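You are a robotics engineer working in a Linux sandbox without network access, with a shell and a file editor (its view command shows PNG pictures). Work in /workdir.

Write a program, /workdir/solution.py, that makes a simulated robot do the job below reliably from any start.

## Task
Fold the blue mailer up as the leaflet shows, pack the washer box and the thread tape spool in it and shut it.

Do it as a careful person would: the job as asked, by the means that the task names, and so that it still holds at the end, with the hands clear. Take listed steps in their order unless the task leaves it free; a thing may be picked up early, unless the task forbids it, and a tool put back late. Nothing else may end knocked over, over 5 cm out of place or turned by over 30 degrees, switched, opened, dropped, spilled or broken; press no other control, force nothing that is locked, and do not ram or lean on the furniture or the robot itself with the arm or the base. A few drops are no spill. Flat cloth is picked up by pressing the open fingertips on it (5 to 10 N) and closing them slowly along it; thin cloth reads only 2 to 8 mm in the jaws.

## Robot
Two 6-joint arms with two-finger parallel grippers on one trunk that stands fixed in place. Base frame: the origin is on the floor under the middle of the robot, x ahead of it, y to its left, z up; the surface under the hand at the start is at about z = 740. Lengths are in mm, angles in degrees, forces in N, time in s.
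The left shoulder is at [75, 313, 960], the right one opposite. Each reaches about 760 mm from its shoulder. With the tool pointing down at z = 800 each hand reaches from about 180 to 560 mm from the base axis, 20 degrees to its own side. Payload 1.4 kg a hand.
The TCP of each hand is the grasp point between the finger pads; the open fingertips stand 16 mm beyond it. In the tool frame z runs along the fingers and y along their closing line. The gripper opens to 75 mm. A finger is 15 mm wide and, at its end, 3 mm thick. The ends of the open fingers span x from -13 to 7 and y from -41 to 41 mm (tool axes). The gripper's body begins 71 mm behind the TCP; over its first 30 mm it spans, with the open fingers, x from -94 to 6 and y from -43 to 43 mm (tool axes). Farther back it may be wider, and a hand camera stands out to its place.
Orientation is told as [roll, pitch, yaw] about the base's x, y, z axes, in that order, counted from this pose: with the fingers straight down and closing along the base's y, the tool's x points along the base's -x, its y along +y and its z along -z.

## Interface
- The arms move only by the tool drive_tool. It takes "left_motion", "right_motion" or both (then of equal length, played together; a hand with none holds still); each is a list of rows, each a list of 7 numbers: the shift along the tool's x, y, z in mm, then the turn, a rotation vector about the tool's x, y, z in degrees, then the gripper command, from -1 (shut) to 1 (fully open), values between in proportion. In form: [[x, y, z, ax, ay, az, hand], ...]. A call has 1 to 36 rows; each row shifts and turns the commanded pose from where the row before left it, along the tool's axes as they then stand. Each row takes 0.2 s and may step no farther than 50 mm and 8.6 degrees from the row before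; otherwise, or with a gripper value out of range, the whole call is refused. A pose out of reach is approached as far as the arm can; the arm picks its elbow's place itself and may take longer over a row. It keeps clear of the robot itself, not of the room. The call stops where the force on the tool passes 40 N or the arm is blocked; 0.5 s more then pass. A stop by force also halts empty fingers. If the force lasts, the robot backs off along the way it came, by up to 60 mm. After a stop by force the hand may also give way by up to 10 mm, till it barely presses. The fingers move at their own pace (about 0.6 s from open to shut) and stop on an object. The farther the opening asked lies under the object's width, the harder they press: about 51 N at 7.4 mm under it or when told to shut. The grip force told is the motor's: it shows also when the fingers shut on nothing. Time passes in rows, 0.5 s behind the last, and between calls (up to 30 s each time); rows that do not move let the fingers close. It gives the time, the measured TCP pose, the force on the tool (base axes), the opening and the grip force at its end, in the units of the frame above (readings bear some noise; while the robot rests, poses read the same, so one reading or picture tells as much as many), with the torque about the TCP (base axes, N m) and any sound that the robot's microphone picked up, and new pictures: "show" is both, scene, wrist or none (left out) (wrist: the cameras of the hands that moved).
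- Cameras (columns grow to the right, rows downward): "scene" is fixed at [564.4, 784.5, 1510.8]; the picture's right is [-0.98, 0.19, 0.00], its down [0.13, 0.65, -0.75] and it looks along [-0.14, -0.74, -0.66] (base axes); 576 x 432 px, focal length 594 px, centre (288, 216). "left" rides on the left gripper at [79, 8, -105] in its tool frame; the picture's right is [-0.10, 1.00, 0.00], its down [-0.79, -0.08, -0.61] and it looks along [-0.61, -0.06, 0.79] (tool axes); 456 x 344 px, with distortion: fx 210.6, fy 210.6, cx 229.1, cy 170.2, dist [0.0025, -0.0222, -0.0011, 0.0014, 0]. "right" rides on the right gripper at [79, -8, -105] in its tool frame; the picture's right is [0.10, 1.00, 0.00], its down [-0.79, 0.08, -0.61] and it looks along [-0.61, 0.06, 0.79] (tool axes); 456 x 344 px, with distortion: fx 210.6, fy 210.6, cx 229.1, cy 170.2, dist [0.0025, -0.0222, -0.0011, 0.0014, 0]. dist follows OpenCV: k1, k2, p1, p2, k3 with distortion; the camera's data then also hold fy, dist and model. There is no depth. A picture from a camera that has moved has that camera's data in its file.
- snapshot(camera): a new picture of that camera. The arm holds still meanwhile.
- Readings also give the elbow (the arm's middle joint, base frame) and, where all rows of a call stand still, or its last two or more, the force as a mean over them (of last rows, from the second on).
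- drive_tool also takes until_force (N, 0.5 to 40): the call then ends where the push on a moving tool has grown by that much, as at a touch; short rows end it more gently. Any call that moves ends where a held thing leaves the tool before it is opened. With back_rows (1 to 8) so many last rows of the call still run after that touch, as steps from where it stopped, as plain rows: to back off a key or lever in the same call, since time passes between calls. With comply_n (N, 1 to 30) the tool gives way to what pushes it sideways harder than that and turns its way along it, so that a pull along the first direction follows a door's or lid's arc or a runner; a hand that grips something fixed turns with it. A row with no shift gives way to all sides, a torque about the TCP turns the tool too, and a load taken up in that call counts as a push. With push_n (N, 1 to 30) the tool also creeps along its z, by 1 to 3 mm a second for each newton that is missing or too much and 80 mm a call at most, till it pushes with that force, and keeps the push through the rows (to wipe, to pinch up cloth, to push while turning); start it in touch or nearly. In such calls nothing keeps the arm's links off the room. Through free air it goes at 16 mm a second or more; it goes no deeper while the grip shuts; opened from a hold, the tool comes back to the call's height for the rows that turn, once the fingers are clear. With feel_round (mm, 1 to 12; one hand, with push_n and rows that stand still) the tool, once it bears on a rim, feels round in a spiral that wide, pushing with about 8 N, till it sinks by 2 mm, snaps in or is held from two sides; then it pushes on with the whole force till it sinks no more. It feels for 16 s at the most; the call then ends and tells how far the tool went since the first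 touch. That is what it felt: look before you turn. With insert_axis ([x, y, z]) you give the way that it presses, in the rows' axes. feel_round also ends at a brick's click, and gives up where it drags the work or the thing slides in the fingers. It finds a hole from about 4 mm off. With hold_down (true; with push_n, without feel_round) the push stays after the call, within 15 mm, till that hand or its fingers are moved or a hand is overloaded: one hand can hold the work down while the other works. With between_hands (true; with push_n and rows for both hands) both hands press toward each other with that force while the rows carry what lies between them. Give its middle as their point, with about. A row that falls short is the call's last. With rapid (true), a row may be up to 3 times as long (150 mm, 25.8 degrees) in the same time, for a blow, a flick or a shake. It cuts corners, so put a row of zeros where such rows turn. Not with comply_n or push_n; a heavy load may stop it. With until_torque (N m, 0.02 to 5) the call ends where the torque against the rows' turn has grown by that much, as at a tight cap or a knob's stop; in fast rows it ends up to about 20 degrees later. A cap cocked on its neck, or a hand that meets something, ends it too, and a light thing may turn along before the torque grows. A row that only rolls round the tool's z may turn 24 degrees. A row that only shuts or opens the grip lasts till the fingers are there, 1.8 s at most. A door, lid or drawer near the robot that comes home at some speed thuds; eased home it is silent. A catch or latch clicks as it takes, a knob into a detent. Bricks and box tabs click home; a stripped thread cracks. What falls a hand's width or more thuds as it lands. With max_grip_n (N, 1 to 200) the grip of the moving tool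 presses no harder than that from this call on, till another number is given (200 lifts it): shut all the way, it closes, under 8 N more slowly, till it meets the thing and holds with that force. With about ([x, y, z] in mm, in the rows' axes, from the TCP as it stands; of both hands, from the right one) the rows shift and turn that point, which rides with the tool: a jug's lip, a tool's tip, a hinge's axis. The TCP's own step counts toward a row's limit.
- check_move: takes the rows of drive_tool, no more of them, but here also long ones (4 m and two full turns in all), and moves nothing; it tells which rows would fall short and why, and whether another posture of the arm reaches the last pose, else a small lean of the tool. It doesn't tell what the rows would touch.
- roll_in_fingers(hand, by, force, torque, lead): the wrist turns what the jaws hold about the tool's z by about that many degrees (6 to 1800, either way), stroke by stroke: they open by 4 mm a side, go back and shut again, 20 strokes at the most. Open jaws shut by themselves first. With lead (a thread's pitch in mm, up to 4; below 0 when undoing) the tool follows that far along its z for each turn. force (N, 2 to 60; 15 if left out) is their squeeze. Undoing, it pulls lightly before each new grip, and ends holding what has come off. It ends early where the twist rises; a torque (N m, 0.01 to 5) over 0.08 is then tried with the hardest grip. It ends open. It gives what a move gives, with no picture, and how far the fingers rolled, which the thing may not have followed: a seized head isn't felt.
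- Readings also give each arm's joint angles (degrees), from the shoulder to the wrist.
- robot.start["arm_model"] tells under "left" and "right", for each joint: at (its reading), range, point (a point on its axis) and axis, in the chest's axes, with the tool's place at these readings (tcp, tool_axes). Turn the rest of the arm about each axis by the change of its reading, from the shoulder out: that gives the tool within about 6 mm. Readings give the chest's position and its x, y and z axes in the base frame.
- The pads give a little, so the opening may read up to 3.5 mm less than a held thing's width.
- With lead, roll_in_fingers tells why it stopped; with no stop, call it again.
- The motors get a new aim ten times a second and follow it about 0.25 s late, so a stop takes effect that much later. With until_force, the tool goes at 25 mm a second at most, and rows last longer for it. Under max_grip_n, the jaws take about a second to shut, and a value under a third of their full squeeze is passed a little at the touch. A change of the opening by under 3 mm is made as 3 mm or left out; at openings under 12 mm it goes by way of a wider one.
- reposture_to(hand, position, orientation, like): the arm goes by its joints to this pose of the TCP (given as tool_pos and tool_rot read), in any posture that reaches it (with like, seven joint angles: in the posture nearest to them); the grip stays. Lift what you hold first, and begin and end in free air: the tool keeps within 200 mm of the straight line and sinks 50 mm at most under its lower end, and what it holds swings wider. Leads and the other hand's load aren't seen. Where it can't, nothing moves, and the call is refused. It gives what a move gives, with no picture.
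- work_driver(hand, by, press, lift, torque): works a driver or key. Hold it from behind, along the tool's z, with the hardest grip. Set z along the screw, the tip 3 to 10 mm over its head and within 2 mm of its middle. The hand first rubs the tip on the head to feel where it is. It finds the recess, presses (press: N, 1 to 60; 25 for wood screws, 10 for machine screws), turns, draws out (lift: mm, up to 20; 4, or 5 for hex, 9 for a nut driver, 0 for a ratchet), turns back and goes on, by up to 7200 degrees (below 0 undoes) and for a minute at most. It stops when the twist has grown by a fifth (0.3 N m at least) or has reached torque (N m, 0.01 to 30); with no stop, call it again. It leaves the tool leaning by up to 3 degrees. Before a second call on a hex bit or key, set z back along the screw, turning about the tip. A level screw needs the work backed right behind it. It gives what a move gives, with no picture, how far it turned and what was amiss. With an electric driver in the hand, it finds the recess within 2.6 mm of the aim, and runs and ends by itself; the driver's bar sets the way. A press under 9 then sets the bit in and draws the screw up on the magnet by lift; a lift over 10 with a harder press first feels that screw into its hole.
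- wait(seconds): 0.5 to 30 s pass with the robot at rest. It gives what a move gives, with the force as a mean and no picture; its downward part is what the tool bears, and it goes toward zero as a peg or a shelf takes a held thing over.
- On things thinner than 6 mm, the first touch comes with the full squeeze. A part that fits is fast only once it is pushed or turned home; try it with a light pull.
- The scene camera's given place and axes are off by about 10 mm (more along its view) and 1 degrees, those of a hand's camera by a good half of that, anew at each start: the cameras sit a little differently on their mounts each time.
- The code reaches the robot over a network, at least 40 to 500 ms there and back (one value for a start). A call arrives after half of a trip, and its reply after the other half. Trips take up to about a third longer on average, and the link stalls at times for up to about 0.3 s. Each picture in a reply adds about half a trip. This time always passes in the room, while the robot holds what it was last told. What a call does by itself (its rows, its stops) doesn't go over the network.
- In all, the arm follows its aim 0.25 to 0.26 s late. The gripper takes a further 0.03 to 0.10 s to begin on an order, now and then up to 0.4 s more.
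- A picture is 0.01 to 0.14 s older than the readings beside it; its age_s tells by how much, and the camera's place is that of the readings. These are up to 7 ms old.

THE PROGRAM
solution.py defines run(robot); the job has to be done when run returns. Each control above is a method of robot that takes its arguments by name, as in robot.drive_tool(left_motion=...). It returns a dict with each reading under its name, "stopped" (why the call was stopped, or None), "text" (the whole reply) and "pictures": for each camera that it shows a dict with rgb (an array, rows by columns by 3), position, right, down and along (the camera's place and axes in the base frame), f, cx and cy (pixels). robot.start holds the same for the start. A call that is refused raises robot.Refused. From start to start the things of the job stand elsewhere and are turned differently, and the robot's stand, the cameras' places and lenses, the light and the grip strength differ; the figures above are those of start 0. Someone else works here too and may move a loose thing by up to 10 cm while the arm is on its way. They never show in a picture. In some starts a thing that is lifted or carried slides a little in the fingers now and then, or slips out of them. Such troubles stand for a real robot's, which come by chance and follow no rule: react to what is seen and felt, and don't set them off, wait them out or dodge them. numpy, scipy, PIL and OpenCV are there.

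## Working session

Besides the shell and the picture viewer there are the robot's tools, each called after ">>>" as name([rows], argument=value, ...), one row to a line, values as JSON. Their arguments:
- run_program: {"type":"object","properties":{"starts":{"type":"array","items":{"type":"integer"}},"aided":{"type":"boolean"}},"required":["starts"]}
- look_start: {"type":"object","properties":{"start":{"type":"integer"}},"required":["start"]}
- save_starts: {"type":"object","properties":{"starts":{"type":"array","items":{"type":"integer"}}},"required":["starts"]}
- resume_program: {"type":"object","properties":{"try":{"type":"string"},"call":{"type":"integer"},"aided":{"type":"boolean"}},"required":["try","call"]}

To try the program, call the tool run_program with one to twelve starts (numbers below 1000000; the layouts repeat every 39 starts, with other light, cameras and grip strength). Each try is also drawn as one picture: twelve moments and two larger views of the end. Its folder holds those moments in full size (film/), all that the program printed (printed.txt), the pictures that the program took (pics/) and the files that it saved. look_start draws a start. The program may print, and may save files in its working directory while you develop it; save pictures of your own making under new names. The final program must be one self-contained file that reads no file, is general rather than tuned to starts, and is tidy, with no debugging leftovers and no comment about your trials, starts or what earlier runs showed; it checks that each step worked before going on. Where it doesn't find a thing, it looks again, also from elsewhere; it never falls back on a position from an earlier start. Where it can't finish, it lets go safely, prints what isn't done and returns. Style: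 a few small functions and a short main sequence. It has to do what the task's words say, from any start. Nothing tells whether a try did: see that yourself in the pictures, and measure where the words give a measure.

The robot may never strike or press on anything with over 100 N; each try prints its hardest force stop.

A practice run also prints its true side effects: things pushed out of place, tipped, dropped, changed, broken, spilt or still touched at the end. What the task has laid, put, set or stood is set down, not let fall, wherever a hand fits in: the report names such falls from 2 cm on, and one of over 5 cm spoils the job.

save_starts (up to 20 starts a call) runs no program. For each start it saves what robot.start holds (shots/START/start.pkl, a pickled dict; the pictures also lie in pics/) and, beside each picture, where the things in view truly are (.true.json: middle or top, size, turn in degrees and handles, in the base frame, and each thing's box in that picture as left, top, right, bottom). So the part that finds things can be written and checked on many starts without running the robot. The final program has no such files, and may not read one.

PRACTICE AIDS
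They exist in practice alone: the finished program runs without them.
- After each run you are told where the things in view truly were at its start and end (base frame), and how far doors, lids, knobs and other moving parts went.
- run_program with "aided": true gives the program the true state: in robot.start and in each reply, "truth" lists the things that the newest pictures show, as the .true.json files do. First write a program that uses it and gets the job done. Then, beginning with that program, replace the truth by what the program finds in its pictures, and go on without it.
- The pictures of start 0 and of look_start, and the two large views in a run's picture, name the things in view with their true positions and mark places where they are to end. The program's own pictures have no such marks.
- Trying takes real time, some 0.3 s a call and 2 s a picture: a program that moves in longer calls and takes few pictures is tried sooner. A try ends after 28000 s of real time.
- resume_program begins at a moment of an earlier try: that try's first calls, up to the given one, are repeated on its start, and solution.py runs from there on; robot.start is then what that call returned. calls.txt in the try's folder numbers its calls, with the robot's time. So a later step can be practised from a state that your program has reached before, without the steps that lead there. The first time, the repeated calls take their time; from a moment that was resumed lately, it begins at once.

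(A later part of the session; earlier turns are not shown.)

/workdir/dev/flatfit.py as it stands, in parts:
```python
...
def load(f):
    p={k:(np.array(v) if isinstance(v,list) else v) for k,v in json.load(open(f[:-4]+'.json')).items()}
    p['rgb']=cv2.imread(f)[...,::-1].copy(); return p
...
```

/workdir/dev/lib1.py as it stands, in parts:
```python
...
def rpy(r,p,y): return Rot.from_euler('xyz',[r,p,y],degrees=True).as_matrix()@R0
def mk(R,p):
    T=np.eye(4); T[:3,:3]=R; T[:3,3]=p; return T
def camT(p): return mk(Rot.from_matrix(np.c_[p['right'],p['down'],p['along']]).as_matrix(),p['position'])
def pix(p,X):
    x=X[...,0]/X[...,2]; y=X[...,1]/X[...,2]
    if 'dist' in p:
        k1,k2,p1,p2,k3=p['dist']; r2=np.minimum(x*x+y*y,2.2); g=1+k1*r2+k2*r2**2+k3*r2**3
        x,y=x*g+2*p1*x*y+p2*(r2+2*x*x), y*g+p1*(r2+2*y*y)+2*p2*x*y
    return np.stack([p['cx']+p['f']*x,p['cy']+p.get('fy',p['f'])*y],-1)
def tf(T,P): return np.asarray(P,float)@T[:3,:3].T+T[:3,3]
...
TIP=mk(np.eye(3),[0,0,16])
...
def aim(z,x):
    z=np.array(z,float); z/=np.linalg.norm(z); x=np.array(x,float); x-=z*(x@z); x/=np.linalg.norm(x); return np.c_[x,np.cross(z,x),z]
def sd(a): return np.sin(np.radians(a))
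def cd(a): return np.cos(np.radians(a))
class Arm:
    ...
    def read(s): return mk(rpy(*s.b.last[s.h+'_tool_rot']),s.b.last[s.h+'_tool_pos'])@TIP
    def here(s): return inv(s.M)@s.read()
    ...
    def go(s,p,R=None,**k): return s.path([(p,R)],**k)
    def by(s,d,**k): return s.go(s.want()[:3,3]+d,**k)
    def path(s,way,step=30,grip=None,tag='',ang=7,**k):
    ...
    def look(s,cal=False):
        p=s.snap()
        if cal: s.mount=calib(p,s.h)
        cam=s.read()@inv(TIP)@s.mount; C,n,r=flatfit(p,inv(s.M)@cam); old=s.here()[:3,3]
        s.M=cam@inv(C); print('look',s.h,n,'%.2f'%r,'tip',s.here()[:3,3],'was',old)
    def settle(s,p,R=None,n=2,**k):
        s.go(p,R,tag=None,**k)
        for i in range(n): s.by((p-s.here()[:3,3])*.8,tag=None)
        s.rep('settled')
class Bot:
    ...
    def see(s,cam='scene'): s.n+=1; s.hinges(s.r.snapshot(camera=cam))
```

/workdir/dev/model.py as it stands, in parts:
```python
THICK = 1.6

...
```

>>> run_program(starts=[0], aided=true)

```text
start 0: the program ran to its end; ended at 30 s after 26 calls; force stops 0; side effects: returns is still touched; picture: runs/005_start0/film.png
truly, at the start (base frame, mm): blue mailer middle [364.0, 16.0, 741.0], turned -137.0 degrees; washer box middle [567.0, 229.0, 749.0], turned -178.0 degrees; blue mailer inside top [366.0, 13.0, 743.0], turned -137.0 degrees; thread tape spool middle [633.0, 96.0, 748.0], turned 35.0 degrees; blue mailer right outer wall middle [278.0, -65.0, 741.0], turned to -0.0 degrees (shut 90.0, open 0.0); blue mailer right wall top middle [254.0, -87.0, 741.0], turned to 0.0 degrees (shut 90.0, open 0.0); blue mailer right front ear middle [229.0, 1.0, 741.0], turned to -0.0 degrees (shut 90.0, open 0.0); blue mailer right inner wall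 middle [231.0, -109.0, 741.0], turned to 0.0 degrees (shut 90.0, open 0.0); blue mailer right back ear middle [340.0, -118.0, 741.0], turned to 0.0 degrees (shut 90.0, open 0.0); blue mailer front wall middle [307.0, 76.0, 741.0], turned to -0.0 degrees (shut 90.0, open 0.0); blue mailer back wall middle [421.0, -45.0, 741.0], turned to -0.0 degrees (shut 90.0, open 0.0); blue mailer right lid wing middle [405.0, -172.0, 741.0], turned to 0.0 degrees (shut 90.0, open 0.0); blue mailer lid middle [476.0, -104.0, 741.0], turned to -0.0 degrees (shut 90.0, open 0.0); blue mailer left front ear middle [387.0, 149.0, 741.0], turned to -0.0 degrees (shut 90.0, open 0.0); blue mailer left outer wall middle [449.0, 96.0, 741.0], turned to -0.0 degrees (shut 90.0, open 0.0); blue mailer left back ear middle [499.0, 30.0, 741.0], turned to 0.0 degrees (shut 90.0, open 0.0)
truly, at the end (base frame, mm): blue mailer middle [364.0, 16.0, 741.0], turned -137.0 degrees; washer box middle [567.0, 229.0, 749.0], turned -178.0 degrees; blue mailer inside top [367.0, 13.0, 743.0], turned -137.0 degrees; thread tape spool middle [633.0, 96.0, 748.0], turned 35.0 degrees; blue mailer left inner wall middle [496.0, 140.0, 742.0], turned to -0.0 degrees (shut 90.0, open 0.0); blue mailer left wall top middle [473.0, 118.0, 742.0], turned to -0.0 degrees (shut 90.0, open 0.0); blue mailer back wall middle [421.0, -45.0, 741.0], turned to 0.0 degrees (shut 90.0, open 0.0); blue mailer left outer wall middle [449.0, 96.0, 741.0], turned to 0.0 degrees (shut 90.0, open 0.0); blue mailer right outer wall middle [278.0, -65.0, 741.0], turned to 0.0 degrees (shut 90.0, open 0.0); blue mailer front wall middle [307.0, 76.0, 741.0], turned to 0.0 degrees (shut 90.0, open 0.0); blue mailer right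 back ear middle [341.0, -118.0, 741.0], turned to 0.0 degrees (shut 90.0, open 0.0); blue mailer left front ear middle [387.0, 150.0, 742.0], turned to 0.0 degrees (shut 90.0, open 0.0); blue mailer right wall top middle [255.0, -87.0, 742.0], turned to -0.0 degrees (shut 90.0, open 0.0); blue mailer right front ear middle [229.0, 1.0, 742.0], turned to 0.0 degrees (shut 90.0, open 0.0); blue mailer left back ear middle [499.0, 31.0, 742.0], turned to 0.0 degrees (shut 90.0, open 0.0); blue mailer lid middle [476.0, -104.0, 742.0], turned to -0.0 degrees (shut 90.0, open 0.0)
truly, parts that move: blue mailer right outer wall turns from 90 (shut) to 0 (open) degrees: -0 at the start, -0 to -0 on the way, 0 at the end; blue mailer right wall top turns from 90 (shut) to 0 (open) degrees: 0 at the start, 0 to 0 on the way, -0 at the end; blue mailer right front ear turns from 90 (shut) to 0 (open) degrees: -0 at the start, -0 to -0 on the way, 0 at the end; blue mailer right inner wall turns from 90 (shut) to 0 (open) degrees: 0 at the start, 0 to 0 on the way, -0 at the end; blue mailer right back ear turns from 90 (shut) to 0 (open) degrees: 0 at the start, 0 to 0 on the way, 0 at the end; blue mailer front wall turns from 90 (shut) to 0 (open) degrees: -0 at the start, -0 to -0 on the way, 0 at the end; blue mailer back wall turns from 90 (shut) to 0 (open) degrees: -0 at the start, -0 to -0 on the way, 0 at the end; blue mailer right lid wing turns from 90 (shut) to 0 (open) degrees: 0 at the start, 0 to 0 on the way, 0 at the end
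#1  r p [ 17.9  10.4 106.9] e [-2.1  0.4  6.9] F [ 0.4 -0.1  3. ] o 75.0 
calib right [-0.7  3.3  5.1  0.2 -0.  -0.5] 113 0.11
look right 185 0.09 tip [ 18.7   9.2 107. ] was [ 17.9  10.4 106.9]
#3  r p [18.9 10.1 17.9] e [-1.1  0.1  5.9] F [-0.3 -0.7  3.5] o 0.0 
#4  r p [19.2  9.8  4.8] e [-0.8 -0.2 14.8] F [ 3.5 -0.4  8.4] o 0.0 
#5  l p [-202.   -60.7  171.5] e [-2.  -0.7  1.5] F [  5.5 -11.1  -2.3] o 75.0 
#6  l p [-201.2   -1.2   71.8] e [-1.2 -1.2  1.8] F [  5.2 -12.4  -0.7] o 75.0 
calib left [-3.1 -2.1 12.2  0.2  0.2  0.3] 119 0.11
look left 121 0.14 tip [-203.8   -5.4   68.4] was [-201.2   -1.2   71.8]
#8  l p [-219.     2.1   11.7] e [1.  2.1 3.7] F [  7.6 -11.4   2.5] o 0.0 
look left 155 0.17 tip [-216.     4.9   13.4] was [-219.     2.1   11.7]
#12 settled l p [-221.1    2.5    8.9] e [1.6 3.8 4.5] F [ 6.6 -9.6  1.5] o 0.0 
#13  l p [-221.9    3.4    3.9] e [0.8 4.7 7.5] F [0.7 0.4 2. ] o 0.0 
look left 143 0.15 tip [-221.1    3.5    3.9] was [-221.9    3.4    3.9]
#15  l p [-218.3    0.6   -1.5] e [-0.4  1.8  2.2] F [-4.1  7.9  0.3] o 0.0 
#16  l p [-216.9    0.6   -1.5] e [-3.   1.8  2.2] F [-4.6  7.9  1.1] o 0.0 
#17  l p [-215.7    1.    -1.3] e [-5.9  2.2  2.4] F [-7.6 12.2  0.6] o 0.0 
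#18  l p [-215.     0.6   -1.6] e [-9.1  1.8  2.1] F [-5.7  7.9  0.3] o 0.0 
look left 132 0.13 tip [-219.4    0.3   -1.9] was [-215.     0.6   -1.6]
#20  l p [-218.2    0.5   -1.3] e [-11.    2.    2.6] F [-7.8 10.4 -0.5] o 0.0 
        ([364.0, 16.0, 741.0], -137.0, 0)
#21  l p [-217.7   -0.1   -1.5] e [-10.4   1.4  -1.5] F [-5.2  7.3 -0.8] o 0.0 
#22  l p [-213.4   -3.2   -1.1] e [-6.1 -1.7 -5.1] F [-4.7  7.6 -1.2] o 0.0 
#23  l p [-210.1   -6.2    0.5] e [-2.9 -4.7 -7.5] F [-3.9  7.1 -1.4] o 0.0 
#24  l p [-208.8   -7.9    2.9] e [-2.6 -6.4 -9.1] F [-2.3  3.9 -3.4] o 0.0 
        ([364.0, 16.0, 741.0], -137.0, 0)
#25  l p [-206.7   -5.9   14.2] e [-3.5 -4.4 -7.8] F [-1.4  0.6 -1. ] o 0.0 
        ([364.0, 16.0, 741.0], -137.0, 0)
#26  l p [-196.4   -6.9   25.2] e [-3.1 -5.4 -6.8] F [-5.2  9.8 -1. ] o 0.0 
        ([364.0, 16.0, 741.0], -137.0, 0)
```

```bash
cd /workdir/dev; sed -i 's/^THICK = 1.6/THICK = 3.0/' model.py
cat > e3.py <<'E'
def run(robot):
    b=Bot(robot); L,R=b.L,b.R
    Rh=aim([-.45,-.1,-1],[1,0,0])
    R.go([20,20,100],Rh); R.look(True); R.go([20,20,12],grip=-1); R.by([0,0,-22],step=6)
    Lv=aim([0,0,-1],[-1,0,0])
    L.go([-40,-160,190],Lv); L.go([-40,-115,70]); L.look(True)
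    L.go([-40,-121,12],grip=-1); L.look(); L.settle(np.array([-40,-121,5]))
    L.by([0,0,-7],step=3); L.look()
    L.by([0,0,0],grip=-.7); L.look()
    L.by([0,0,0],grip=-.4); L.look()
    for i in range(3): L.by([0,0,4],step=2)
    L.by([0,1,4],step=2,show='both')
    L.by([0,3,10],step=2,show='both')
    L.by([0,10,10],step=2,show='both')
    pickle.dump((L.M,R.M),open('x.pkl','wb'))
E
cat model.py lib1.py e3.py > ../solution.py
```

```text
(no output)
```

>>> run_program(starts=[18], aided=true)

```text
start 18: the program ran to its end; ended at 31 s after 24 calls; force stops 0; side effects: returns is still touched; picture: runs/006_start18/film.png
truly, at the start (base frame, mm): blue mailer middle [421.0, -96.0, 741.0], turned -135.0 degrees; washer box middle [581.0, 189.0, 749.0], turned 152.0 degrees; blue mailer inside top [424.0, -99.0, 743.0], turned -135.0 degrees; thread tape spool middle [665.0, 78.0, 748.0], turned 45.0 degrees; blue mailer right front ear middle [287.0, -115.0, 741.0], turned to -0.0 degrees (shut 90.0, open 0.0); blue mailer right outer wall middle [338.0, -179.0, 741.0], turned to -0.0 degrees (shut 90.0, open 0.0); blue mailer right wall top middle [315.0, -202.0, 741.0], turned to 0.0 degrees (shut 90.0, open 0.0); blue mailer front wall middle [363.0, -37.0, 741.0], turned to 0.0 degrees (shut 90.0, open 0.0); blue mailer right inner wall middle [293.0, -224.0, 741.0], turned to 0.0 degrees (shut 90.0, open 0.0); blue mailer right back ear middle [402.0, -230.0, 741.0], turned to 0.0 degrees (shut 90.0, open 0.0); blue mailer back wall middle [480.0, -155.0, 741.0], turned to -0.0 degrees (shut 90.0, open 0.0); blue mailer left front ear middle [440.0, 39.0, 741.0], turned to -0.0 degrees (shut 90.0, open 0.0); blue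 mailer left outer wall middle [504.0, -13.0, 741.0], turned to -0.0 degrees (shut 90.0, open 0.0); blue mailer right lid wing middle [468.0, -282.0, 741.0], turned to 0.0 degrees (shut 90.0, open 0.0); blue mailer lid middle [537.0, -212.0, 741.0], turned to -0.0 degrees (shut 90.0, open 0.0); blue mailer left back ear middle [556.0, -77.0, 741.0], turned to 0.0 degrees (shut 90.0, open 0.0)
truly, at the end (base frame, mm): blue mailer middle [423.0, -96.0, 741.0], turned -135.0 degrees; washer box middle [581.0, 189.0, 749.0], turned 152.0 degrees; blue mailer inside top [425.0, -99.0, 743.0], turned -135.0 degrees; thread tape spool middle [665.0, 78.0, 748.0], turned 45.0 degrees; blue mailer front wall middle [364.0, -37.0, 742.0], turned to 0.1 degrees (shut 90.0, open 0.0); blue mailer back wall middle [481.0, -155.0, 741.0], turned to 0.0 degrees (shut 90.0, open 0.0); blue mailer left front ear middle [442.0, 38.0, 742.0], turned to 0.0 degrees (shut 90.0, open 0.0); blue mailer right outer wall middle [339.0, -179.0, 742.0], turned to 0.0 degrees (shut 90.0, open 0.0); blue mailer right back ear middle [403.0, -231.0, 742.0], turned to 0.0 degrees (shut 90.0, open 0.0); blue mailer right wall top middle [316.0, -202.0, 742.0], turned to -0.0 degrees (shut 90.0, open 0.0); blue mailer right front ear middle [288.0, -115.0, 742.0], turned to 0.0 degrees (shut 90.0, open 0.0); blue mailer left outer wall middle [506.0, -13.0, 742.0], turned to 0.0 degrees (shut 90.0, open 0.0); blue mailer lid middle [538.0, -213.0, 742.0], turned to -0.0 degrees (shut 90.0, open 0.0); blue mailer left back ear middle [557.0, -78.0, 742.0], turned to 0.0 degrees (shut 90.0, open 0.0); blue mailer right inner wall middle [293.0, -224.0, 742.0], turned to -0.0 degrees (shut 90.0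, open 0.0); blue mailer right lid wing middle [469.0, -283.0, 742.0], turned to 0.0 degrees (shut 90.0, open 0.0)
truly, parts that move: blue mailer right front ear turns from 90 (shut) to 0 (open) degrees: -0 at the start, -0 to -0 on the way, 0 at the end; blue mailer right outer wall turns from 90 (shut) to 0 (open) degrees: -0 at the start, -0 to -0 on the way, 0 at the end; blue mailer right wall top turns from 90 (shut) to 0 (open) degrees: 0 at the start, 0 to 0 on the way, -0 at the end; blue mailer front wall turns from 90 (shut) to 0 (open) degrees: 0 at the start, 0 to 0.1 on the way, 0.1 at the end; blue mailer right inner wall turns from 90 (shut) to 0 (open) degrees: 0 at the start, 0 to 0 on the way, -0 at the end; blue mailer right back ear turns from 90 (shut) to 0 (open) degrees: 0 at the start, 0 to 0 on the way, 0 at the end; blue mailer back wall turns from 90 (shut) to 0 (open) degrees: -0 at the start, -0 to -0 on the way, 0 at the end; blue mailer left front ear turns from 90 (shut) to 0 (open) degrees: -0 at the start, -0 to -0 on the way, 0 at the end
#1  r p [ 17.9  20.5 106.2] e [-2.1  0.5  6.2] F [-0.1 -1.7  3. ] o 75.0 
calib right [-1.8 -7.   5.8  0.   0.3  0.2] 114 0.13
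look right 191 0.07 tip [ 16.1  18.5 112. ] was [ 17.9  20.5 106.2]
#3  r p [17.4 20.3 17.8] e [-2.6  0.3  5.8] F [-0.3 -0.9  2.7] o 0.0 
#4  r p [17.4 20.7  7.1] e [-2.6  0.7 17.1] F [ 4.  -2.1 10.2] o 0.0 
#5  l p [ -40.  -161.9  191.1] e [-0.  -1.9  1.1] F [-1.1 -9.8 -3. ] o 75.0 
#6  l p [ -37.5 -115.6   74.3] e [ 2.5 -0.6  4.3] F [1.2 4.  0.9] o 75.0 
calib left [ 0.4 -0.2 -1.9 -0.1  0.  -0.1] 75 0.11
look left 98 0.09 tip [ -37.4 -119.7   75. ] was [ -37.5 -115.6   74.3]
#8  l p [ -37.9 -117.1   19.8] e [2.1 3.9 7.8] F [0.8 0.2 2. ] o 0.0 
look left 52 0.10 tip [ -38.5 -119.2   15.6] was [ -37.9 -117.1   19.8]
#12 settled l p [ -40.3 -121.4    5. ] e [ 2.1 -1.1  4.8] F [ 1.  -2.2  2.2] o 0.0 
#13  l p [ -40.1 -119.7   -1.7] e [2.3 0.6 5.2] F [ 0.6 -2.1  2.2] o 0.0 
look left 43 0.08 tip [ -40.7 -120.     3.3] was [ -40.1 -119.7   -1.7]
#15  l p [ -40.7 -120.9    3. ] e [ 2.4 -0.4  4.9] F [ 1.2 -0.2  1.5] o 11.0 
look left 57 0.13 tip [ -40.1 -120.9    0.2] was [ -40.7 -120.9    3. ]
#17  l p [ -40.2 -125.8    0.3] e [ 2.4 -5.3  5. ] F [ 0.5 -0.4  2.7] o 23.0 
look left 63 0.09 tip [ -39.7 -126.9    0.1] was [ -40.2 -125.8    0.3]
#19  l p [ -39.8 -126.9    0.3] e [ 2.2 -5.3  1.2] F [1.3 0.4 1.3] o 23.0 
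#20  l p [ -39.8 -127.     0.5] e [ 2.3 -5.4 -2.6] F [ 0.4 -0.9 -2.1] o 23.0 
#21  l p [ -39.8 -126.6    0.9] e [ 2.2 -5.  -6.2] F [ 1.1  1.6 -2.8] o 23.0 
#22  l p [ -40.2 -126.9    2.9] e [ 1.9 -6.3 -8.2] F [ 0.8 -1.  -1.7] o 23.0 
        ([422.0, -96.0, 741.0], -135.0, 0)
#23  l p [ -40.6 -123.7   12.5] e [ 1.5 -6.1 -8.6] F [ 1.  -0.7 -1.7] o 23.0 
        ([423.0, -96.0, 741.0], -135.0, 0)
#24  l p [ -40.8 -111.7   27.5] e [ 1.3 -4.1 -3.6] F [ 0.3 -2.7 -0.9] o 23.0 
        ([423.0, -96.0, 741.0], -135.0, 0)
```

```bash
cd /workdir/dev; ls ../runs/006_start18; 
cat > e3.py <<'E'
import os
def run(robot):
    print(os.getcwd(),os.path.exists('/workdir/dev/model.py'))
    b=Bot(robot); L,R=b.L,b.R
    Rh=aim([-.45,-.1,-1],[1,0,0])
    R.go([20,20,100],Rh); R.look(True); R.go([20,20,12],grip=-1); R.by([0,0,-25],step=6)
    Lv=aim([0,.3,-1],[-1,0,0])
    L.go([-40,-160,190],Lv); L.go([-40,-115,70]); L.look(True)
    L.go([-40,-123,12],grip=-1); L.look(); L.settle(np.array([-40,-123,5]))
    L.by([0,0,-7],step=3); L.look()
    L.by([0,15,0],step=3); L.look()
    L.by([0,18,0],step=3); L.look()
    for i in range(3): L.by([0,0,4],step=2)
    L.by([0,1,4],step=2,show='both')
    L.by([0,0,10],step=2,show='both')
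    L.by([0,0,10],step=2,show='both')
E
cat model.py lib1.py e3.py > ../solution.py
```

```text
calls.txt
film
film.png
pics
printed.txt
solution.py
x.pkl
```

>>> run_program(starts=[18], aided=true)

```text
start 18: the program ran to its end; ended at 31 s after 24 calls; force stops 0; side effects: returns is still touched; picture: runs/007_start18/film.png
truly, at the start (base frame, mm): blue mailer middle [421.0, -96.0, 741.0], turned -135.0 degrees; washer box middle [581.0, 189.0, 749.0], turned 152.0 degrees; blue mailer inside top [424.0, -99.0, 743.0], turned -135.0 degrees; thread tape spool middle [665.0, 78.0, 748.0], turned 45.0 degrees; blue mailer right front ear middle [287.0, -115.0, 741.0], turned to -0.0 degrees (shut 90.0, open 0.0); blue mailer right outer wall middle [338.0, -179.0, 741.0], turned to -0.0 degrees (shut 90.0, open 0.0); blue mailer right wall top middle [315.0, -202.0, 741.0], turned to 0.0 degrees (shut 90.0, open 0.0); blue mailer front wall middle [363.0, -37.0, 741.0], turned to 0.0 degrees (shut 90.0, open 0.0); blue mailer right inner wall middle [293.0, -224.0, 741.0], turned to 0.0 degrees (shut 90.0, open 0.0); blue mailer right back ear middle [402.0, -230.0, 741.0], turned to 0.0 degrees (shut 90.0, open 0.0); blue mailer back wall middle [480.0, -155.0, 741.0], turned to -0.0 degrees (shut 90.0, open 0.0); blue mailer left front ear middle [440.0, 39.0, 741.0], turned to -0.0 degrees (shut 90.0, open 0.0); blue mailer left outer wall middle [504.0, -13.0, 741.0], turned to -0.0 degrees (shut 90.0, open 0.0); blue mailer right lid wing middle [468.0, -282.0, 741.0], turned to 0.0 degrees (shut 90.0, open 0.0); blue mailer lid middle [537.0, -212.0, 741.0], turned to -0.0 degrees (shut 90.0, open 0.0); blue mailer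 left back ear middle [556.0, -77.0, 741.0], turned to 0.0 degrees (shut 90.0, open 0.0)
truly, at the end (base frame, mm): blue mailer middle [422.0, -96.0, 741.0], turned -135.0 degrees; washer box middle [581.0, 189.0, 749.0], turned 152.0 degrees; blue mailer inside top [425.0, -99.0, 743.0], turned -135.0 degrees; thread tape spool middle [665.0, 78.0, 748.0], turned 45.0 degrees; blue mailer front wall middle [364.0, -37.0, 742.0], turned to 0.7 degrees (shut 90.0, open 0.0); blue mailer back wall middle [481.0, -155.0, 742.0], turned to 0.0 degrees (shut 90.0, open 0.0); blue mailer left front ear middle [441.0, 39.0, 742.0], turned to -0.0 degrees (shut 90.0, open 0.0); blue mailer right outer wall middle [339.0, -179.0, 742.0], turned to 0.0 degrees (shut 90.0, open 0.0); blue mailer right back ear middle [403.0, -230.0, 742.0], turned to 0.0 degrees (shut 90.0, open 0.0); blue mailer right wall top middle [316.0, -201.0, 742.0], turned to -0.0 degrees (shut 90.0, open 0.0); blue mailer right front ear middle [287.0, -115.0, 742.0], turned to 0.0 degrees (shut 90.0, open 0.0); blue mailer left outer wall middle [505.0, -13.0, 742.0], turned to 0.0 degrees (shut 90.0, open 0.0); blue mailer lid middle [538.0, -212.0, 742.0], turned to 0.0 degrees (shut 90.0, open 0.0); blue mailer left back ear middle [557.0, -77.0, 742.0], turned to 0.0 degrees (shut 90.0, open 0.0); blue mailer left wall top middle [528.0, 10.0, 742.0], turned to -0.0 degrees (shut 90.0, open 0.0); blue mailer right inner wall middle [293.0, -224.0, 742.0], turned to -0.0 degrees (shut 90.0, open 0.0)
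truly, parts that move: blue mailer right front ear turns from 90 (shut) to 0 (open) degrees: -0 at the start, -0 to -0 on the way, 0 at the end; blue mailer right outer wall turns from 90 (shut) to 0 (open) degrees: -0 at the start, -0 to -0 on the way, 0 at the end; blue mailer right wall top turns from 90 (shut) to 0 (open) degrees: 0 at the start, 0 to 0 on the way, -0 at the end; blue mailer front wall turns from 90 (shut) to 0 (open) degrees: 0 at the start, 0 to 0.7 on the way, 0.7 at the end; blue mailer right inner wall turns from 90 (shut) to 0 (open) degrees: 0 at the start, 0 to 0 on the way, -0 at the end; blue mailer right back ear turns from 90 (shut) to 0 (open) degrees: 0 at the start, 0 to 0 on the way, 0 at the end; blue mailer back wall turns from 90 (shut) to 0 (open) degrees: -0 at the start, -0 to -0 on the way, 0 at the end; blue mailer left front ear turns from 90 (shut) to 0 (open) degrees: -0 at the start, -0 to -0 on the way, -0 at the end
/workdir/runs/007_start18 True
#1  r p [ 18.1  20.5 106.2] e [-1.9  0.5  6.2] F [-0.3 -1.7  2.9] o 75.0 
calib right [-1.8 -7.   5.8  0.   0.3  0.2] 114 0.13
look right 191 0.09 tip [ 16.3  18.5 111.9] was [ 18.1  20.5 106.2]
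#3  r p [16.8 21.2 18. ] e [-3.2  1.2  6. ] F [-2.6  0.1  1.7] o 0.0 
#4  r p [17.1 19.6  7.1] e [-2.9 -0.4 20.1] F [ 3.2  0.2 13.3] o 0.0 
#5  l p [ -43.1 -165.8  189.7] e [-3.1 -5.8 -0.3] F [-2.1 -8.  -2.6] o 75.0 
#6  l p [ -38.9 -114.3   75.1] e [1.1 0.7 5.1] F [ 0.4 -3.7  1.5] o 75.0 
calib left [ 0.2 -0.4 -1.8 -0.1  0.1 -0. ] 102 0.09
look left 151 0.13 tip [ -38.6 -120.1   72.5] was [ -38.9 -114.3   75.1]
#8  l p [ -38.5 -119.6   18.9] e [1.5 3.4 6.9] F [ 0.6 -1.4  2.8] o 0.0 
look left 84 0.09 tip [ -40.7 -118.8   18.1] was [ -38.5 -119.6   18.9]
#12 settled l p [ -40.1 -122.6    5.3] e [0.1 2.6 5.8] F [0.3 0.2 1.3] o 0.0 
#13  l p [ -39.4 -122.8   -0.9] e [0.8 2.3 6.7] F [ 0.2 -0.1  4.7] o 0.0 
look left 84 0.08 tip [ -41.1 -123.4    0.6] was [ -39.4 -122.8   -0.9]
#15  l p [ -42.  -123.2    0.1] e [ -0.  -12.4   6.1] F [  0.1 -10.1   8.2] o 0.0 
look left 73 0.09 tip [ -41.2 -123.7    1.3] was [ -42.  -123.2    0.1]
#17  l p [ -41.3 -122.8    1. ] e [ -0.1 -29.5   5.8] F [  1.2 -10.8  10.3] o 0.0 
look left 54 0.07 tip [ -41.2 -123.6    1.1] was [ -41.3 -122.8    1. ]
#19  l p [ -41.3 -113.8    1.5] e [ -0.3 -19.6   2.6] F [ 0.2 -8.1  3.9] o 0.0 
#20  l p [ -40.9 -113.6    1.6] e [  0.1 -19.4  -1.3] F [-0.6 -7.9  4. ] o 0.0 
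#21  l p [ -41.  -113.5    1.8] e [  0.  -19.4  -5.1] F [ 0.1 -5.5  2.1] o 0.0 
#22  l p [ -41.1 -113.3    2.7] e [ -0.1 -20.2  -8.2] F [ 0.3 -6.5  0.6] o 0.0 
        ([422.0, -96.0, 741.0], -135.0, 0)
#23  l p [ -41.4 -107.4    8.5] e [ -0.4 -14.3 -12.4] F [ 0.5 -1.3 -1.7] o 0.0 
        ([422.0, -96.0, 741.0], -135.0, 0)
#24  l p [-41.6 -98.   23.6] e [-0.6 -4.8 -7.4] F [ 0.  -0.9 -2.1] o 0.0 
        ([422.0, -96.0, 741.0], -135.0, 0)
```

```bash
cd /workdir/dev; 
cat > e3.py <<'E'
def run(robot):
    b=Bot(robot); L,R=b.L,b.R
    Rh=aim([-.45,-.3,-1],[1,0,0])
    R.go([20,0,100],Rh); R.look(True); R.go([20,-5,12],grip=-1); R.by([0,0,-27],step=6)
    Lv=aim([0,1.1,-1],[-1,0,0])
    L.go([-40,-200,190],aim([0,.3,-1],[-1,0,0])); L.go([-40,-130,70],Lv); L.look(True)
    L.go([-40,-130,-22],grip=-1); L.go([-40,-100,-22],step=10)
    def arc(th,r=42): return np.array([-40,-54-r*cd(th)-4*sd(th),1.5+r*sd(th)-4*cd(th)])
    cur=-20
    for top,back in ((0,0),(15,15),(30,30),(45,-15),(70,0),(90,20),(110,30),(130,40),(150,60)):
        L.path([(arc(t),None) for t in np.linspace(cur,top,int((top-cur)/8)+2)],show='scene',tag='top %d'%top)
        if back<top:
            L.path([(arc(t),None) for t in np.linspace(top,back,int((top-back)/8)+2)],show='scene',tag='back')
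        cur=back
    robot.wait(seconds=20); b.see()
E
cat model.py lib1.py e3.py > ../solution.py
```

```text
(no output)
```

>>> run_program(starts=[0], aided=true)

```text
start 0: the program ran to its end; ended at 73 s after 26 calls; force stops 0; side effects: returns is still touched; picture: runs/008_start0/film.png
truly, at the start (base frame, mm): blue mailer middle [364.0, 16.0, 741.0], turned -137.0 degrees; washer box middle [567.0, 229.0, 749.0], turned -178.0 degrees; blue mailer inside top [366.0, 13.0, 743.0], turned -137.0 degrees; thread tape spool middle [633.0, 96.0, 748.0], turned 35.0 degrees; blue mailer right outer wall middle [278.0, -65.0, 741.0], turned to -0.0 degrees (shut 90.0, open 0.0); blue mailer right wall top middle [254.0, -87.0, 741.0], turned to 0.0 degrees (shut 90.0, open 0.0); blue mailer right front ear middle [229.0, 1.0, 741.0], turned to -0.0 degrees (shut 90.0, open 0.0); blue mailer right inner wall middle [231.0, -109.0, 741.0], turned to 0.0 degrees (shut 90.0, open 0.0); blue mailer right back ear middle [340.0, -118.0, 741.0], turned to 0.0 degrees (shut 90.0, open 0.0); blue mailer front wall middle [307.0, 76.0, 741.0], turned to -0.0 degrees (shut 90.0, open 0.0); blue mailer back wall middle [421.0, -45.0, 741.0], turned to -0.0 degrees (shut 90.0, open 0.0); blue mailer right lid wing middle [405.0, -172.0, 741.0], turned to 0.0 degrees (shut 90.0, open 0.0); blue mailer lid middle [476.0, -104.0, 741.0], turned to -0.0 degrees (shut 90.0, open 0.0); blue mailer left front ear middle [387.0, 149.0, 741.0], turned to -0.0 degrees (shut 90.0, open 0.0); blue mailer left outer wall middle [449.0, 96.0, 741.0], turned to -0.0 degrees (shut 90.0, open 0.0); blue mailer left back ear middle [499.0, 30.0, 741.0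], turned to 0.0 degrees (shut 90.0, open 0.0)
truly, at the end (base frame, mm): blue mailer middle [365.0, 19.0, 741.0], turned -137.0 degrees; washer box middle [567.0, 229.0, 749.0], turned -178.0 degrees; blue mailer inside top [368.0, 16.0, 743.0], turned -137.0 degrees; thread tape spool middle [633.0, 96.0, 748.0], turned 35.0 degrees; blue mailer back wall middle [422.0, -42.0, 741.0], turned to 0.0 degrees (shut 90.0, open 0.0); blue mailer front wall middle [308.0, 79.0, 742.0], turned to 0.0 degrees (shut 90.0, open 0.0); blue mailer right outer wall middle [279.0, -62.0, 741.0], turned to 0.0 degrees (shut 90.0, open 0.0); blue mailer right back ear middle [341.0, -115.0, 742.0], turned to 0.0 degrees (shut 90.0, open 0.0); blue mailer right front ear middle [230.0, 4.0, 742.0], turned to 0.0 degrees (shut 90.0, open 0.0); blue mailer right wall top middle [255.0, -84.0, 742.0], turned to -0.0 degrees (shut 90.0, open 0.0); blue mailer left outer wall middle [451.0, 99.0, 741.0], turned to 0.0 degrees (shut 90.0, open 0.0); blue mailer left back ear middle [500.0, 33.0, 742.0], turned to 0.0 degrees (shut 90.0, open 0.0); blue mailer right inner wall middle [232.0, -105.0, 742.0], turned to -0.0 degrees (shut 90.0, open 0.0); blue mailer left front ear middle [388.0, 153.0, 742.0], turned to 0.0 degrees (shut 90.0, open 0.0); blue mailer lid middle [477.0, -101.0, 742.0], turned to -0.0 degrees (shut 90.0, open 0.0); blue mailer left wall top middle [474.0, 121.0, 742.0], turned to -0.0 degrees (shut 90.0, open 0.0)
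truly, parts that move: blue mailer right outer wall turns from 90 (shut) to 0 (open) degrees: -0 at the start, -0 to -0 on the way, 0 at the end; blue mailer right wall top turns from 90 (shut) to 0 (open) degrees: 0 at the start, 0 to 0 on the way, -0 at the end; blue mailer right front ear turns from 90 (shut) to 0 (open) degrees: -0 at the start, -0 to -0 on the way, 0 at the end; blue mailer right inner wall turns from 90 (shut) to 0 (open) degrees: 0 at the start, 0 to 0 on the way, -0 at the end; blue mailer right back ear turns from 90 (shut) to 0 (open) degrees: 0 at the start, 0 to 0 on the way, 0 at the end; blue mailer front wall turns from 90 (shut) to 0 (open) degrees: -0 at the start, -0 to -0 on the way, 0 at the end; blue mailer back wall turns from 90 (shut) to 0 (open) degrees: -0 at the start, -0 to -0 on the way, 0 at the end; blue mailer right lid wing turns from 90 (shut) to 0 (open) degrees: 0 at the start, 0 to 0 on the way, 0 at the end
 106.5]
#3  r p [19.4 -4.  16.7] e [-0.6  1.   4.7] F [3.  0.4 3.8] o 0.0 
#4  r p [16.9 -4.7  6.4] e [-3.1  0.3 21.4] F [ 7.5  0.8 11.2] o 0.0 
#5  l p [ -41.5 -199.   192.6] e [-1.5  1.   2.6] F [-0.9  2.7  4.5] o 75.0 
#6  l p [ -38.7 -146.2  111. ] e [  1.3 -16.2  41. ] F [0.8 0.7 2.8] o 75.0 
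calib left [-2.6 -1.9 12.   0.3  0.   0.3] 63 0.09
look left 178 0.15 tip [ -44.9 -149.7   98.7] was [ -38.7 -146.2  111. ]
#8  l p [ -44.1 -151.4   95.8] e [ -4.1 -21.4 117.8] F [ 0.6 -0.5  0.5] o 0.0 
#9  l p [ -44.4 -127.6   85.9] e [ -4.4 -27.6 107.9] F [-1.6 -4.1  0.5] o 0.0 
#10 top 0 l p [ -44.5 -118.1  102.8] e [ -4.5 -22.1 105.3] F [-2.1  0.1 -4. ] o 0.0 
        ([364.0, 17.0, 741.0], -137.0, 0)
#11 top 15 l p [ -44.7 -117.3  113.5] e [ -4.7 -21.7 105. ] F [-1.1 -0.4 -3.4] o 0.0 
        ([364.0, 17.0, 741.0], -137.0, 0)
#12 top 30 l p [ -45.6 -112.5  122.8] e [ -5.6 -20.1 103.8] F [-0.5  0.3 -2.9] o 0.0 
        ([364.0, 18.0, 741.0], -137.0, 0)
#13 top 45 l p [ -45.2 -104.1  133.5] e [ -5.2 -17.6 105.1] F [-2.6 -3.7 -4. ] o 0.0 
        ([364.0, 18.0, 741.0], -137.0, 0)
#14 back l p [ -44.9 -114.2   99.2] e [ -4.9 -20.7 112.4] F [0.9 0.4 2.9] o 0.0 
        ([364.0, 18.0, 741.0], -137.0, 0)
#15 top 70 l p [-45.4 -87.1 144.8] e [ -5.4 -15.  105.2] F [-0.8 -3.1 -2.2] o 0.0 
        ([364.0, 18.0, 741.0], -137.0, 0)
#16 back l p [ -44.4 -114.5  110.2] e [ -4.4 -18.5 112.7] F [ 1.2 -0.   2.5] o 0.0 
        ([365.0, 18.0, 741.0], -137.0, 0)
#17 top 90 l p [-45.9 -73.6 146.1] e [ -5.9 -15.6 102.6] F [-1.2 -3.4 -1.9] o 0.0 
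        ([365.0, 18.0, 741.0], -137.0, 0)
#18 back l p [ -45.3 -112.3  124.1] e [ -5.3 -17.5 112. ] F [1.1 1.1 0.8] o 0.0 
        ([365.0, 18.0, 741.0], -137.0, 0)
#19 top 110 l p [-45.6 -62.8 141.1] e [ -5.6 -19.4  98.7] F [-1.  -4.9 -0.8] o 0.0 
        ([365.0, 18.0, 741.0], -137.0, 0)
#20 back l p [ -45.5 -109.5  128.4] e [ -5.5 -17.1 109.4] F [0.9 2.8 0.7] o 0.0 
        ([365.0, 18.0, 741.0], -137.0, 0)
#21 top 130 l p [-45.2 -51.2 133.7] e [ -5.2 -21.1  97.4] F [-0.8 -4.2 -0.2] o 0.0 
        ([365.0, 18.0, 741.0], -137.0, 0)
#22 back l p [ -44.9 -104.5  134.2] e [ -4.9 -15.7 108.8] F [2.5 3.2 1.1] o 0.0 
        ([365.0, 18.0, 741.0], -137.0, 0)
#23 top 150 l p [-45.2 -41.3 122.2] e [ -5.2 -21.7  96.3] F [-1.2 -3.5  1.2] o 0.0 
        ([365.0, 18.0, 741.0], -137.0, 0)
#24 back l p [-45.3 -90.8 144.2] e [ -5.3 -12.4 108.3] F [0.9 4.7 0.5] o 0.0 
        ([365.0, 18.0, 741.0], -137.0, 0)
        ([365.0, 19.0, 741.0], -137.0, 0)
```

```bash
cd /workdir/dev; cat > ik.py <<'E'
SIDE = {"left": 1, "right": -1}
LIMITS = np.array([[-148, 173], [-88, 118], [2, 175], [-88, 88], [2, 178], [-118, 118]], float)
FORE, FORE_TILT = np.hypot(245, 60), np.arctan2(60, 245)


def turn(axis, degrees):
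    return Rot.from_rotvec(np.radians(degrees) * np.asarray(axis, float)).as_matrix()


def links(hand, q):
    """Shoulder, elbow, wrist-pitch and wrist-centre points and the fingertip frame for six joint angles."""
    s = SIDE[hand]
    R = turn([0, 0, -s], q[0])
    points = [np.array([60, 300 * s, 960.]) + R @ [20, 0, 0]]
    for angle, link in ((q[1], [0, 0, 264]), (q[2] - 90, [245, 0, 60]), (q[3], [74, 0, 0])):
        R = R @ turn([0, 1, 0], angle)
        points.append(points[-1] + R @ link)
    R = R @ turn([0, 0, s], q[4] - 90) @ turn([-s, 0, 0], q[5]) @ np.array([[0, 0, 1], [0, 1, 0], [-1, 0, 0.]])
    return np.array(points), mk(R, points[-1] + R @ [44, 0, 182.3])


def joints(hand, T):
    """Joint angles that put the fingertip frame at T, and the length (mm) that the arm has to spare."""
    s = SIDE[hand]
    w = tf(T, [-44, 0, -182.3]) - [60, 300 * s, 960]
    heading = np.degrees(np.arctan2(w[1], w[0]))
    R = turn([0, 0, -1], heading) @ T[:3, :3]
    pitch, swing = np.arctan2(-R[2, 2], R[0, 2]), np.degrees(np.arcsin(R[1, 2]))
    if pitch < -np.pi / 2:
        pitch += 2 * np.pi
    R = (turn([0, 1, 0], np.degrees(pitch)) @ turn([0, 0, 1], swing)).T @ R
    r, z = np.hypot(w[0], w[1]) - 20 - 74 * np.cos(pitch), w[2] + 74 * np.sin(pitch)
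    d = np.hypot(r, z)
    bend = np.arccos(np.clip((d * d - 264 ** 2 - FORE ** 2) / (2 * 264 * FORE), -1, 1))
    lean = np.arctan2(r, z) - np.arctan2(FORE * np.sin(bend), 264 + FORE * np.cos(bend))
    q2, q3 = np.degrees(lean), np.degrees(bend + FORE_TILT)
    q = [-s * heading, q2, q3, np.degrees(pitch) - q2 - q3 + 90, 90 + s * swing,
         -s * np.degrees(np.arctan2(R[2, 1], R[1, 1]))]
    return np.array(q), 264 + FORE - d
E
cat > t1.py <<'E'
exec(open('model.py').read());exec(open('lib1.py').read());exec(open('ik.py').read())
for i in (0,7,33):
  s=pickle.load(open(f'/workdir/shots/{i}/start.pkl','rb'))
  for h in SIDE:
    T=mk(rpy(*s[h+'_tool_rot']),s[h+'_tool_pos'])@TIP; q=np.delete(s[h+'_joint angles'],2)
    print(q,joints(h,T),links(h,q)[1][:3,3]-T[:3,3])
for h in SIDE:
    q=np.array([20,30,70,-30,50,70.]); print(joints(h,links(h,q)[1]))
# trunk overlay
tiles=[]
for i in (2,24,25,33):
    s=pickle.load(open(f'/workdir/shots/{i}/start.pkl','rb')); p=s['pictures']['scene']; im=(255*(p['rgb'][...,::-1]/255.)**.6).astype(np.uint8).copy()
    Ci=inv(camT(p))
    for z in (893,843):
        u=pix(p,tf(Ci,[[130,-380,z],[130,380,z],[-70,380,z],[-70,-380,z]])); cv2.polylines(im,[u.astype(np.int32)],True,(0,0,255),1)
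    for y in(-300,300): u=pix(p,tf(Ci,[60,y,893])); cv2.circle(im,tuple(int(v) for v in u),3,(0,255,0),-1)
    tiles.append(im)
cv2.imwrite('/workdir/tmp/a.png',np.vstack([np.hstack(tiles[:2]),np.hstack(tiles[2:])]))
E
python3 t1.py
```

```text
[-40.9   4.4  90.1  85.1  90.6 -40.8] (array([-40.9,   4.4,  90.1,  85.1,  90.7, -40.8]), np.float64(110.31863993444523)) [-0.2 -0.1 -0. ]
[44.7 18.1 85.  76.6 90.3 44.6] (array([44.8, 18. , 85. , 76.5, 90.3, 44.6]), np.float64(96.63698480277162)) [ 0.2 -0.4 -0.3]
[-31.2   5.1  91.6  82.9  90.3 -31.1] (array([-31.2,   5.1,  91.6,  82.9,  90.2, -31.1]), np.float64(114.65141066297008)) [-0.   0.3  0.1]
[19.  17.5 90.7 71.7 89.6 19. ] (array([19. , 17.5, 90.6, 71.7, 89.5, 19. ]), np.float64(111.83556135183886)) [-0.2 -0.5 -0.1]
[-59.2   1.8  95.   82.9  90.4 -59. ] (array([-59.2,   1.8,  94.9,  82.9,  90.4, -59.1]), np.float64(124.10782163016506)) [-0.2 -0.2 -0.2]
[ -8.4   7.7 103.5  69.5  90.6  -8.4] (array([ -8.4,   7.7, 103.5,  69.6,  90.6,  -8.3]), np.float64(150.26301013425677)) [ 0.3  0.2 -0.2]
(array([ 20.,  30.,  70., -30.,  50.,  70.]), np.float64(60.900324880041126))
(array([ 20.,  30.,  70., -30.,  50.,  70.]), np.float64(60.900324880041126))
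```

View /workdir/tmp/a.png

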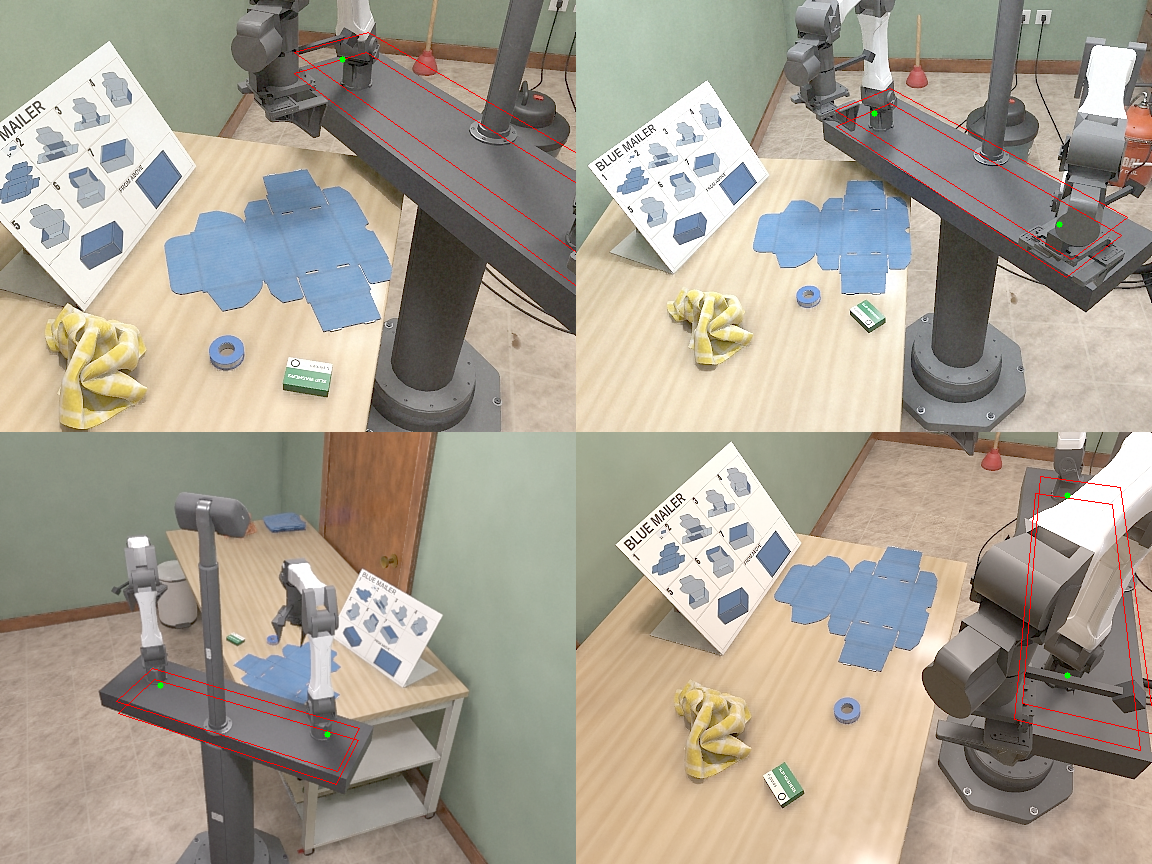

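```bash
cd /workdir/dev; 
cat > e3.py <<'E'
def run(robot):
    b=Bot(robot); L,R=b.L,b.R
    Rh=aim([-.45,-.3,-1],[1,0,0])
    R.go([20,0,100],Rh); R.look(True); R.go([10,-5,12],grip=-1); R.by([0,0,-30],step=6)
    Lv=aim([0.1,.65,-1],[-1,0,0])
    L.go([-60,-180,190],aim([0,.3,-1],[-1,0,0])); L.go([-60,-125,70],Lv); L.look(True)
    L.go([-60,-122,-22],grip=-1); L.go([-60,-103,-22],step=10)
    if L.here()[2,3]>-5: return
    def arc(th,r=44): return np.array([-60,-54-r*cd(th)-4*sd(th),1.5+r*sd(th)-4*cd(th)])
    cur=-20
    for top,back in ((0,0),(15,15),(30,30),(45,-15),(70,0),(90,20),(110,30),(130,40),(150,60)):
        L.path([(arc(t),None) for t in np.linspace(cur,top,int((top-cur)/8)+2)],show='scene',tag='top %d'%top)
        if back<top:
            L.path([(arc(t),None) for t in np.linspace(top,back,int((top-back)/8)+2)],show='scene',tag='back')
        cur=back
        if top==30 and b.ang['front']<5: return
    robot.wait(seconds=20); b.see()
E
cat model.py lib1.py e3.py > ../solution.py
```

```text
(no output)
```

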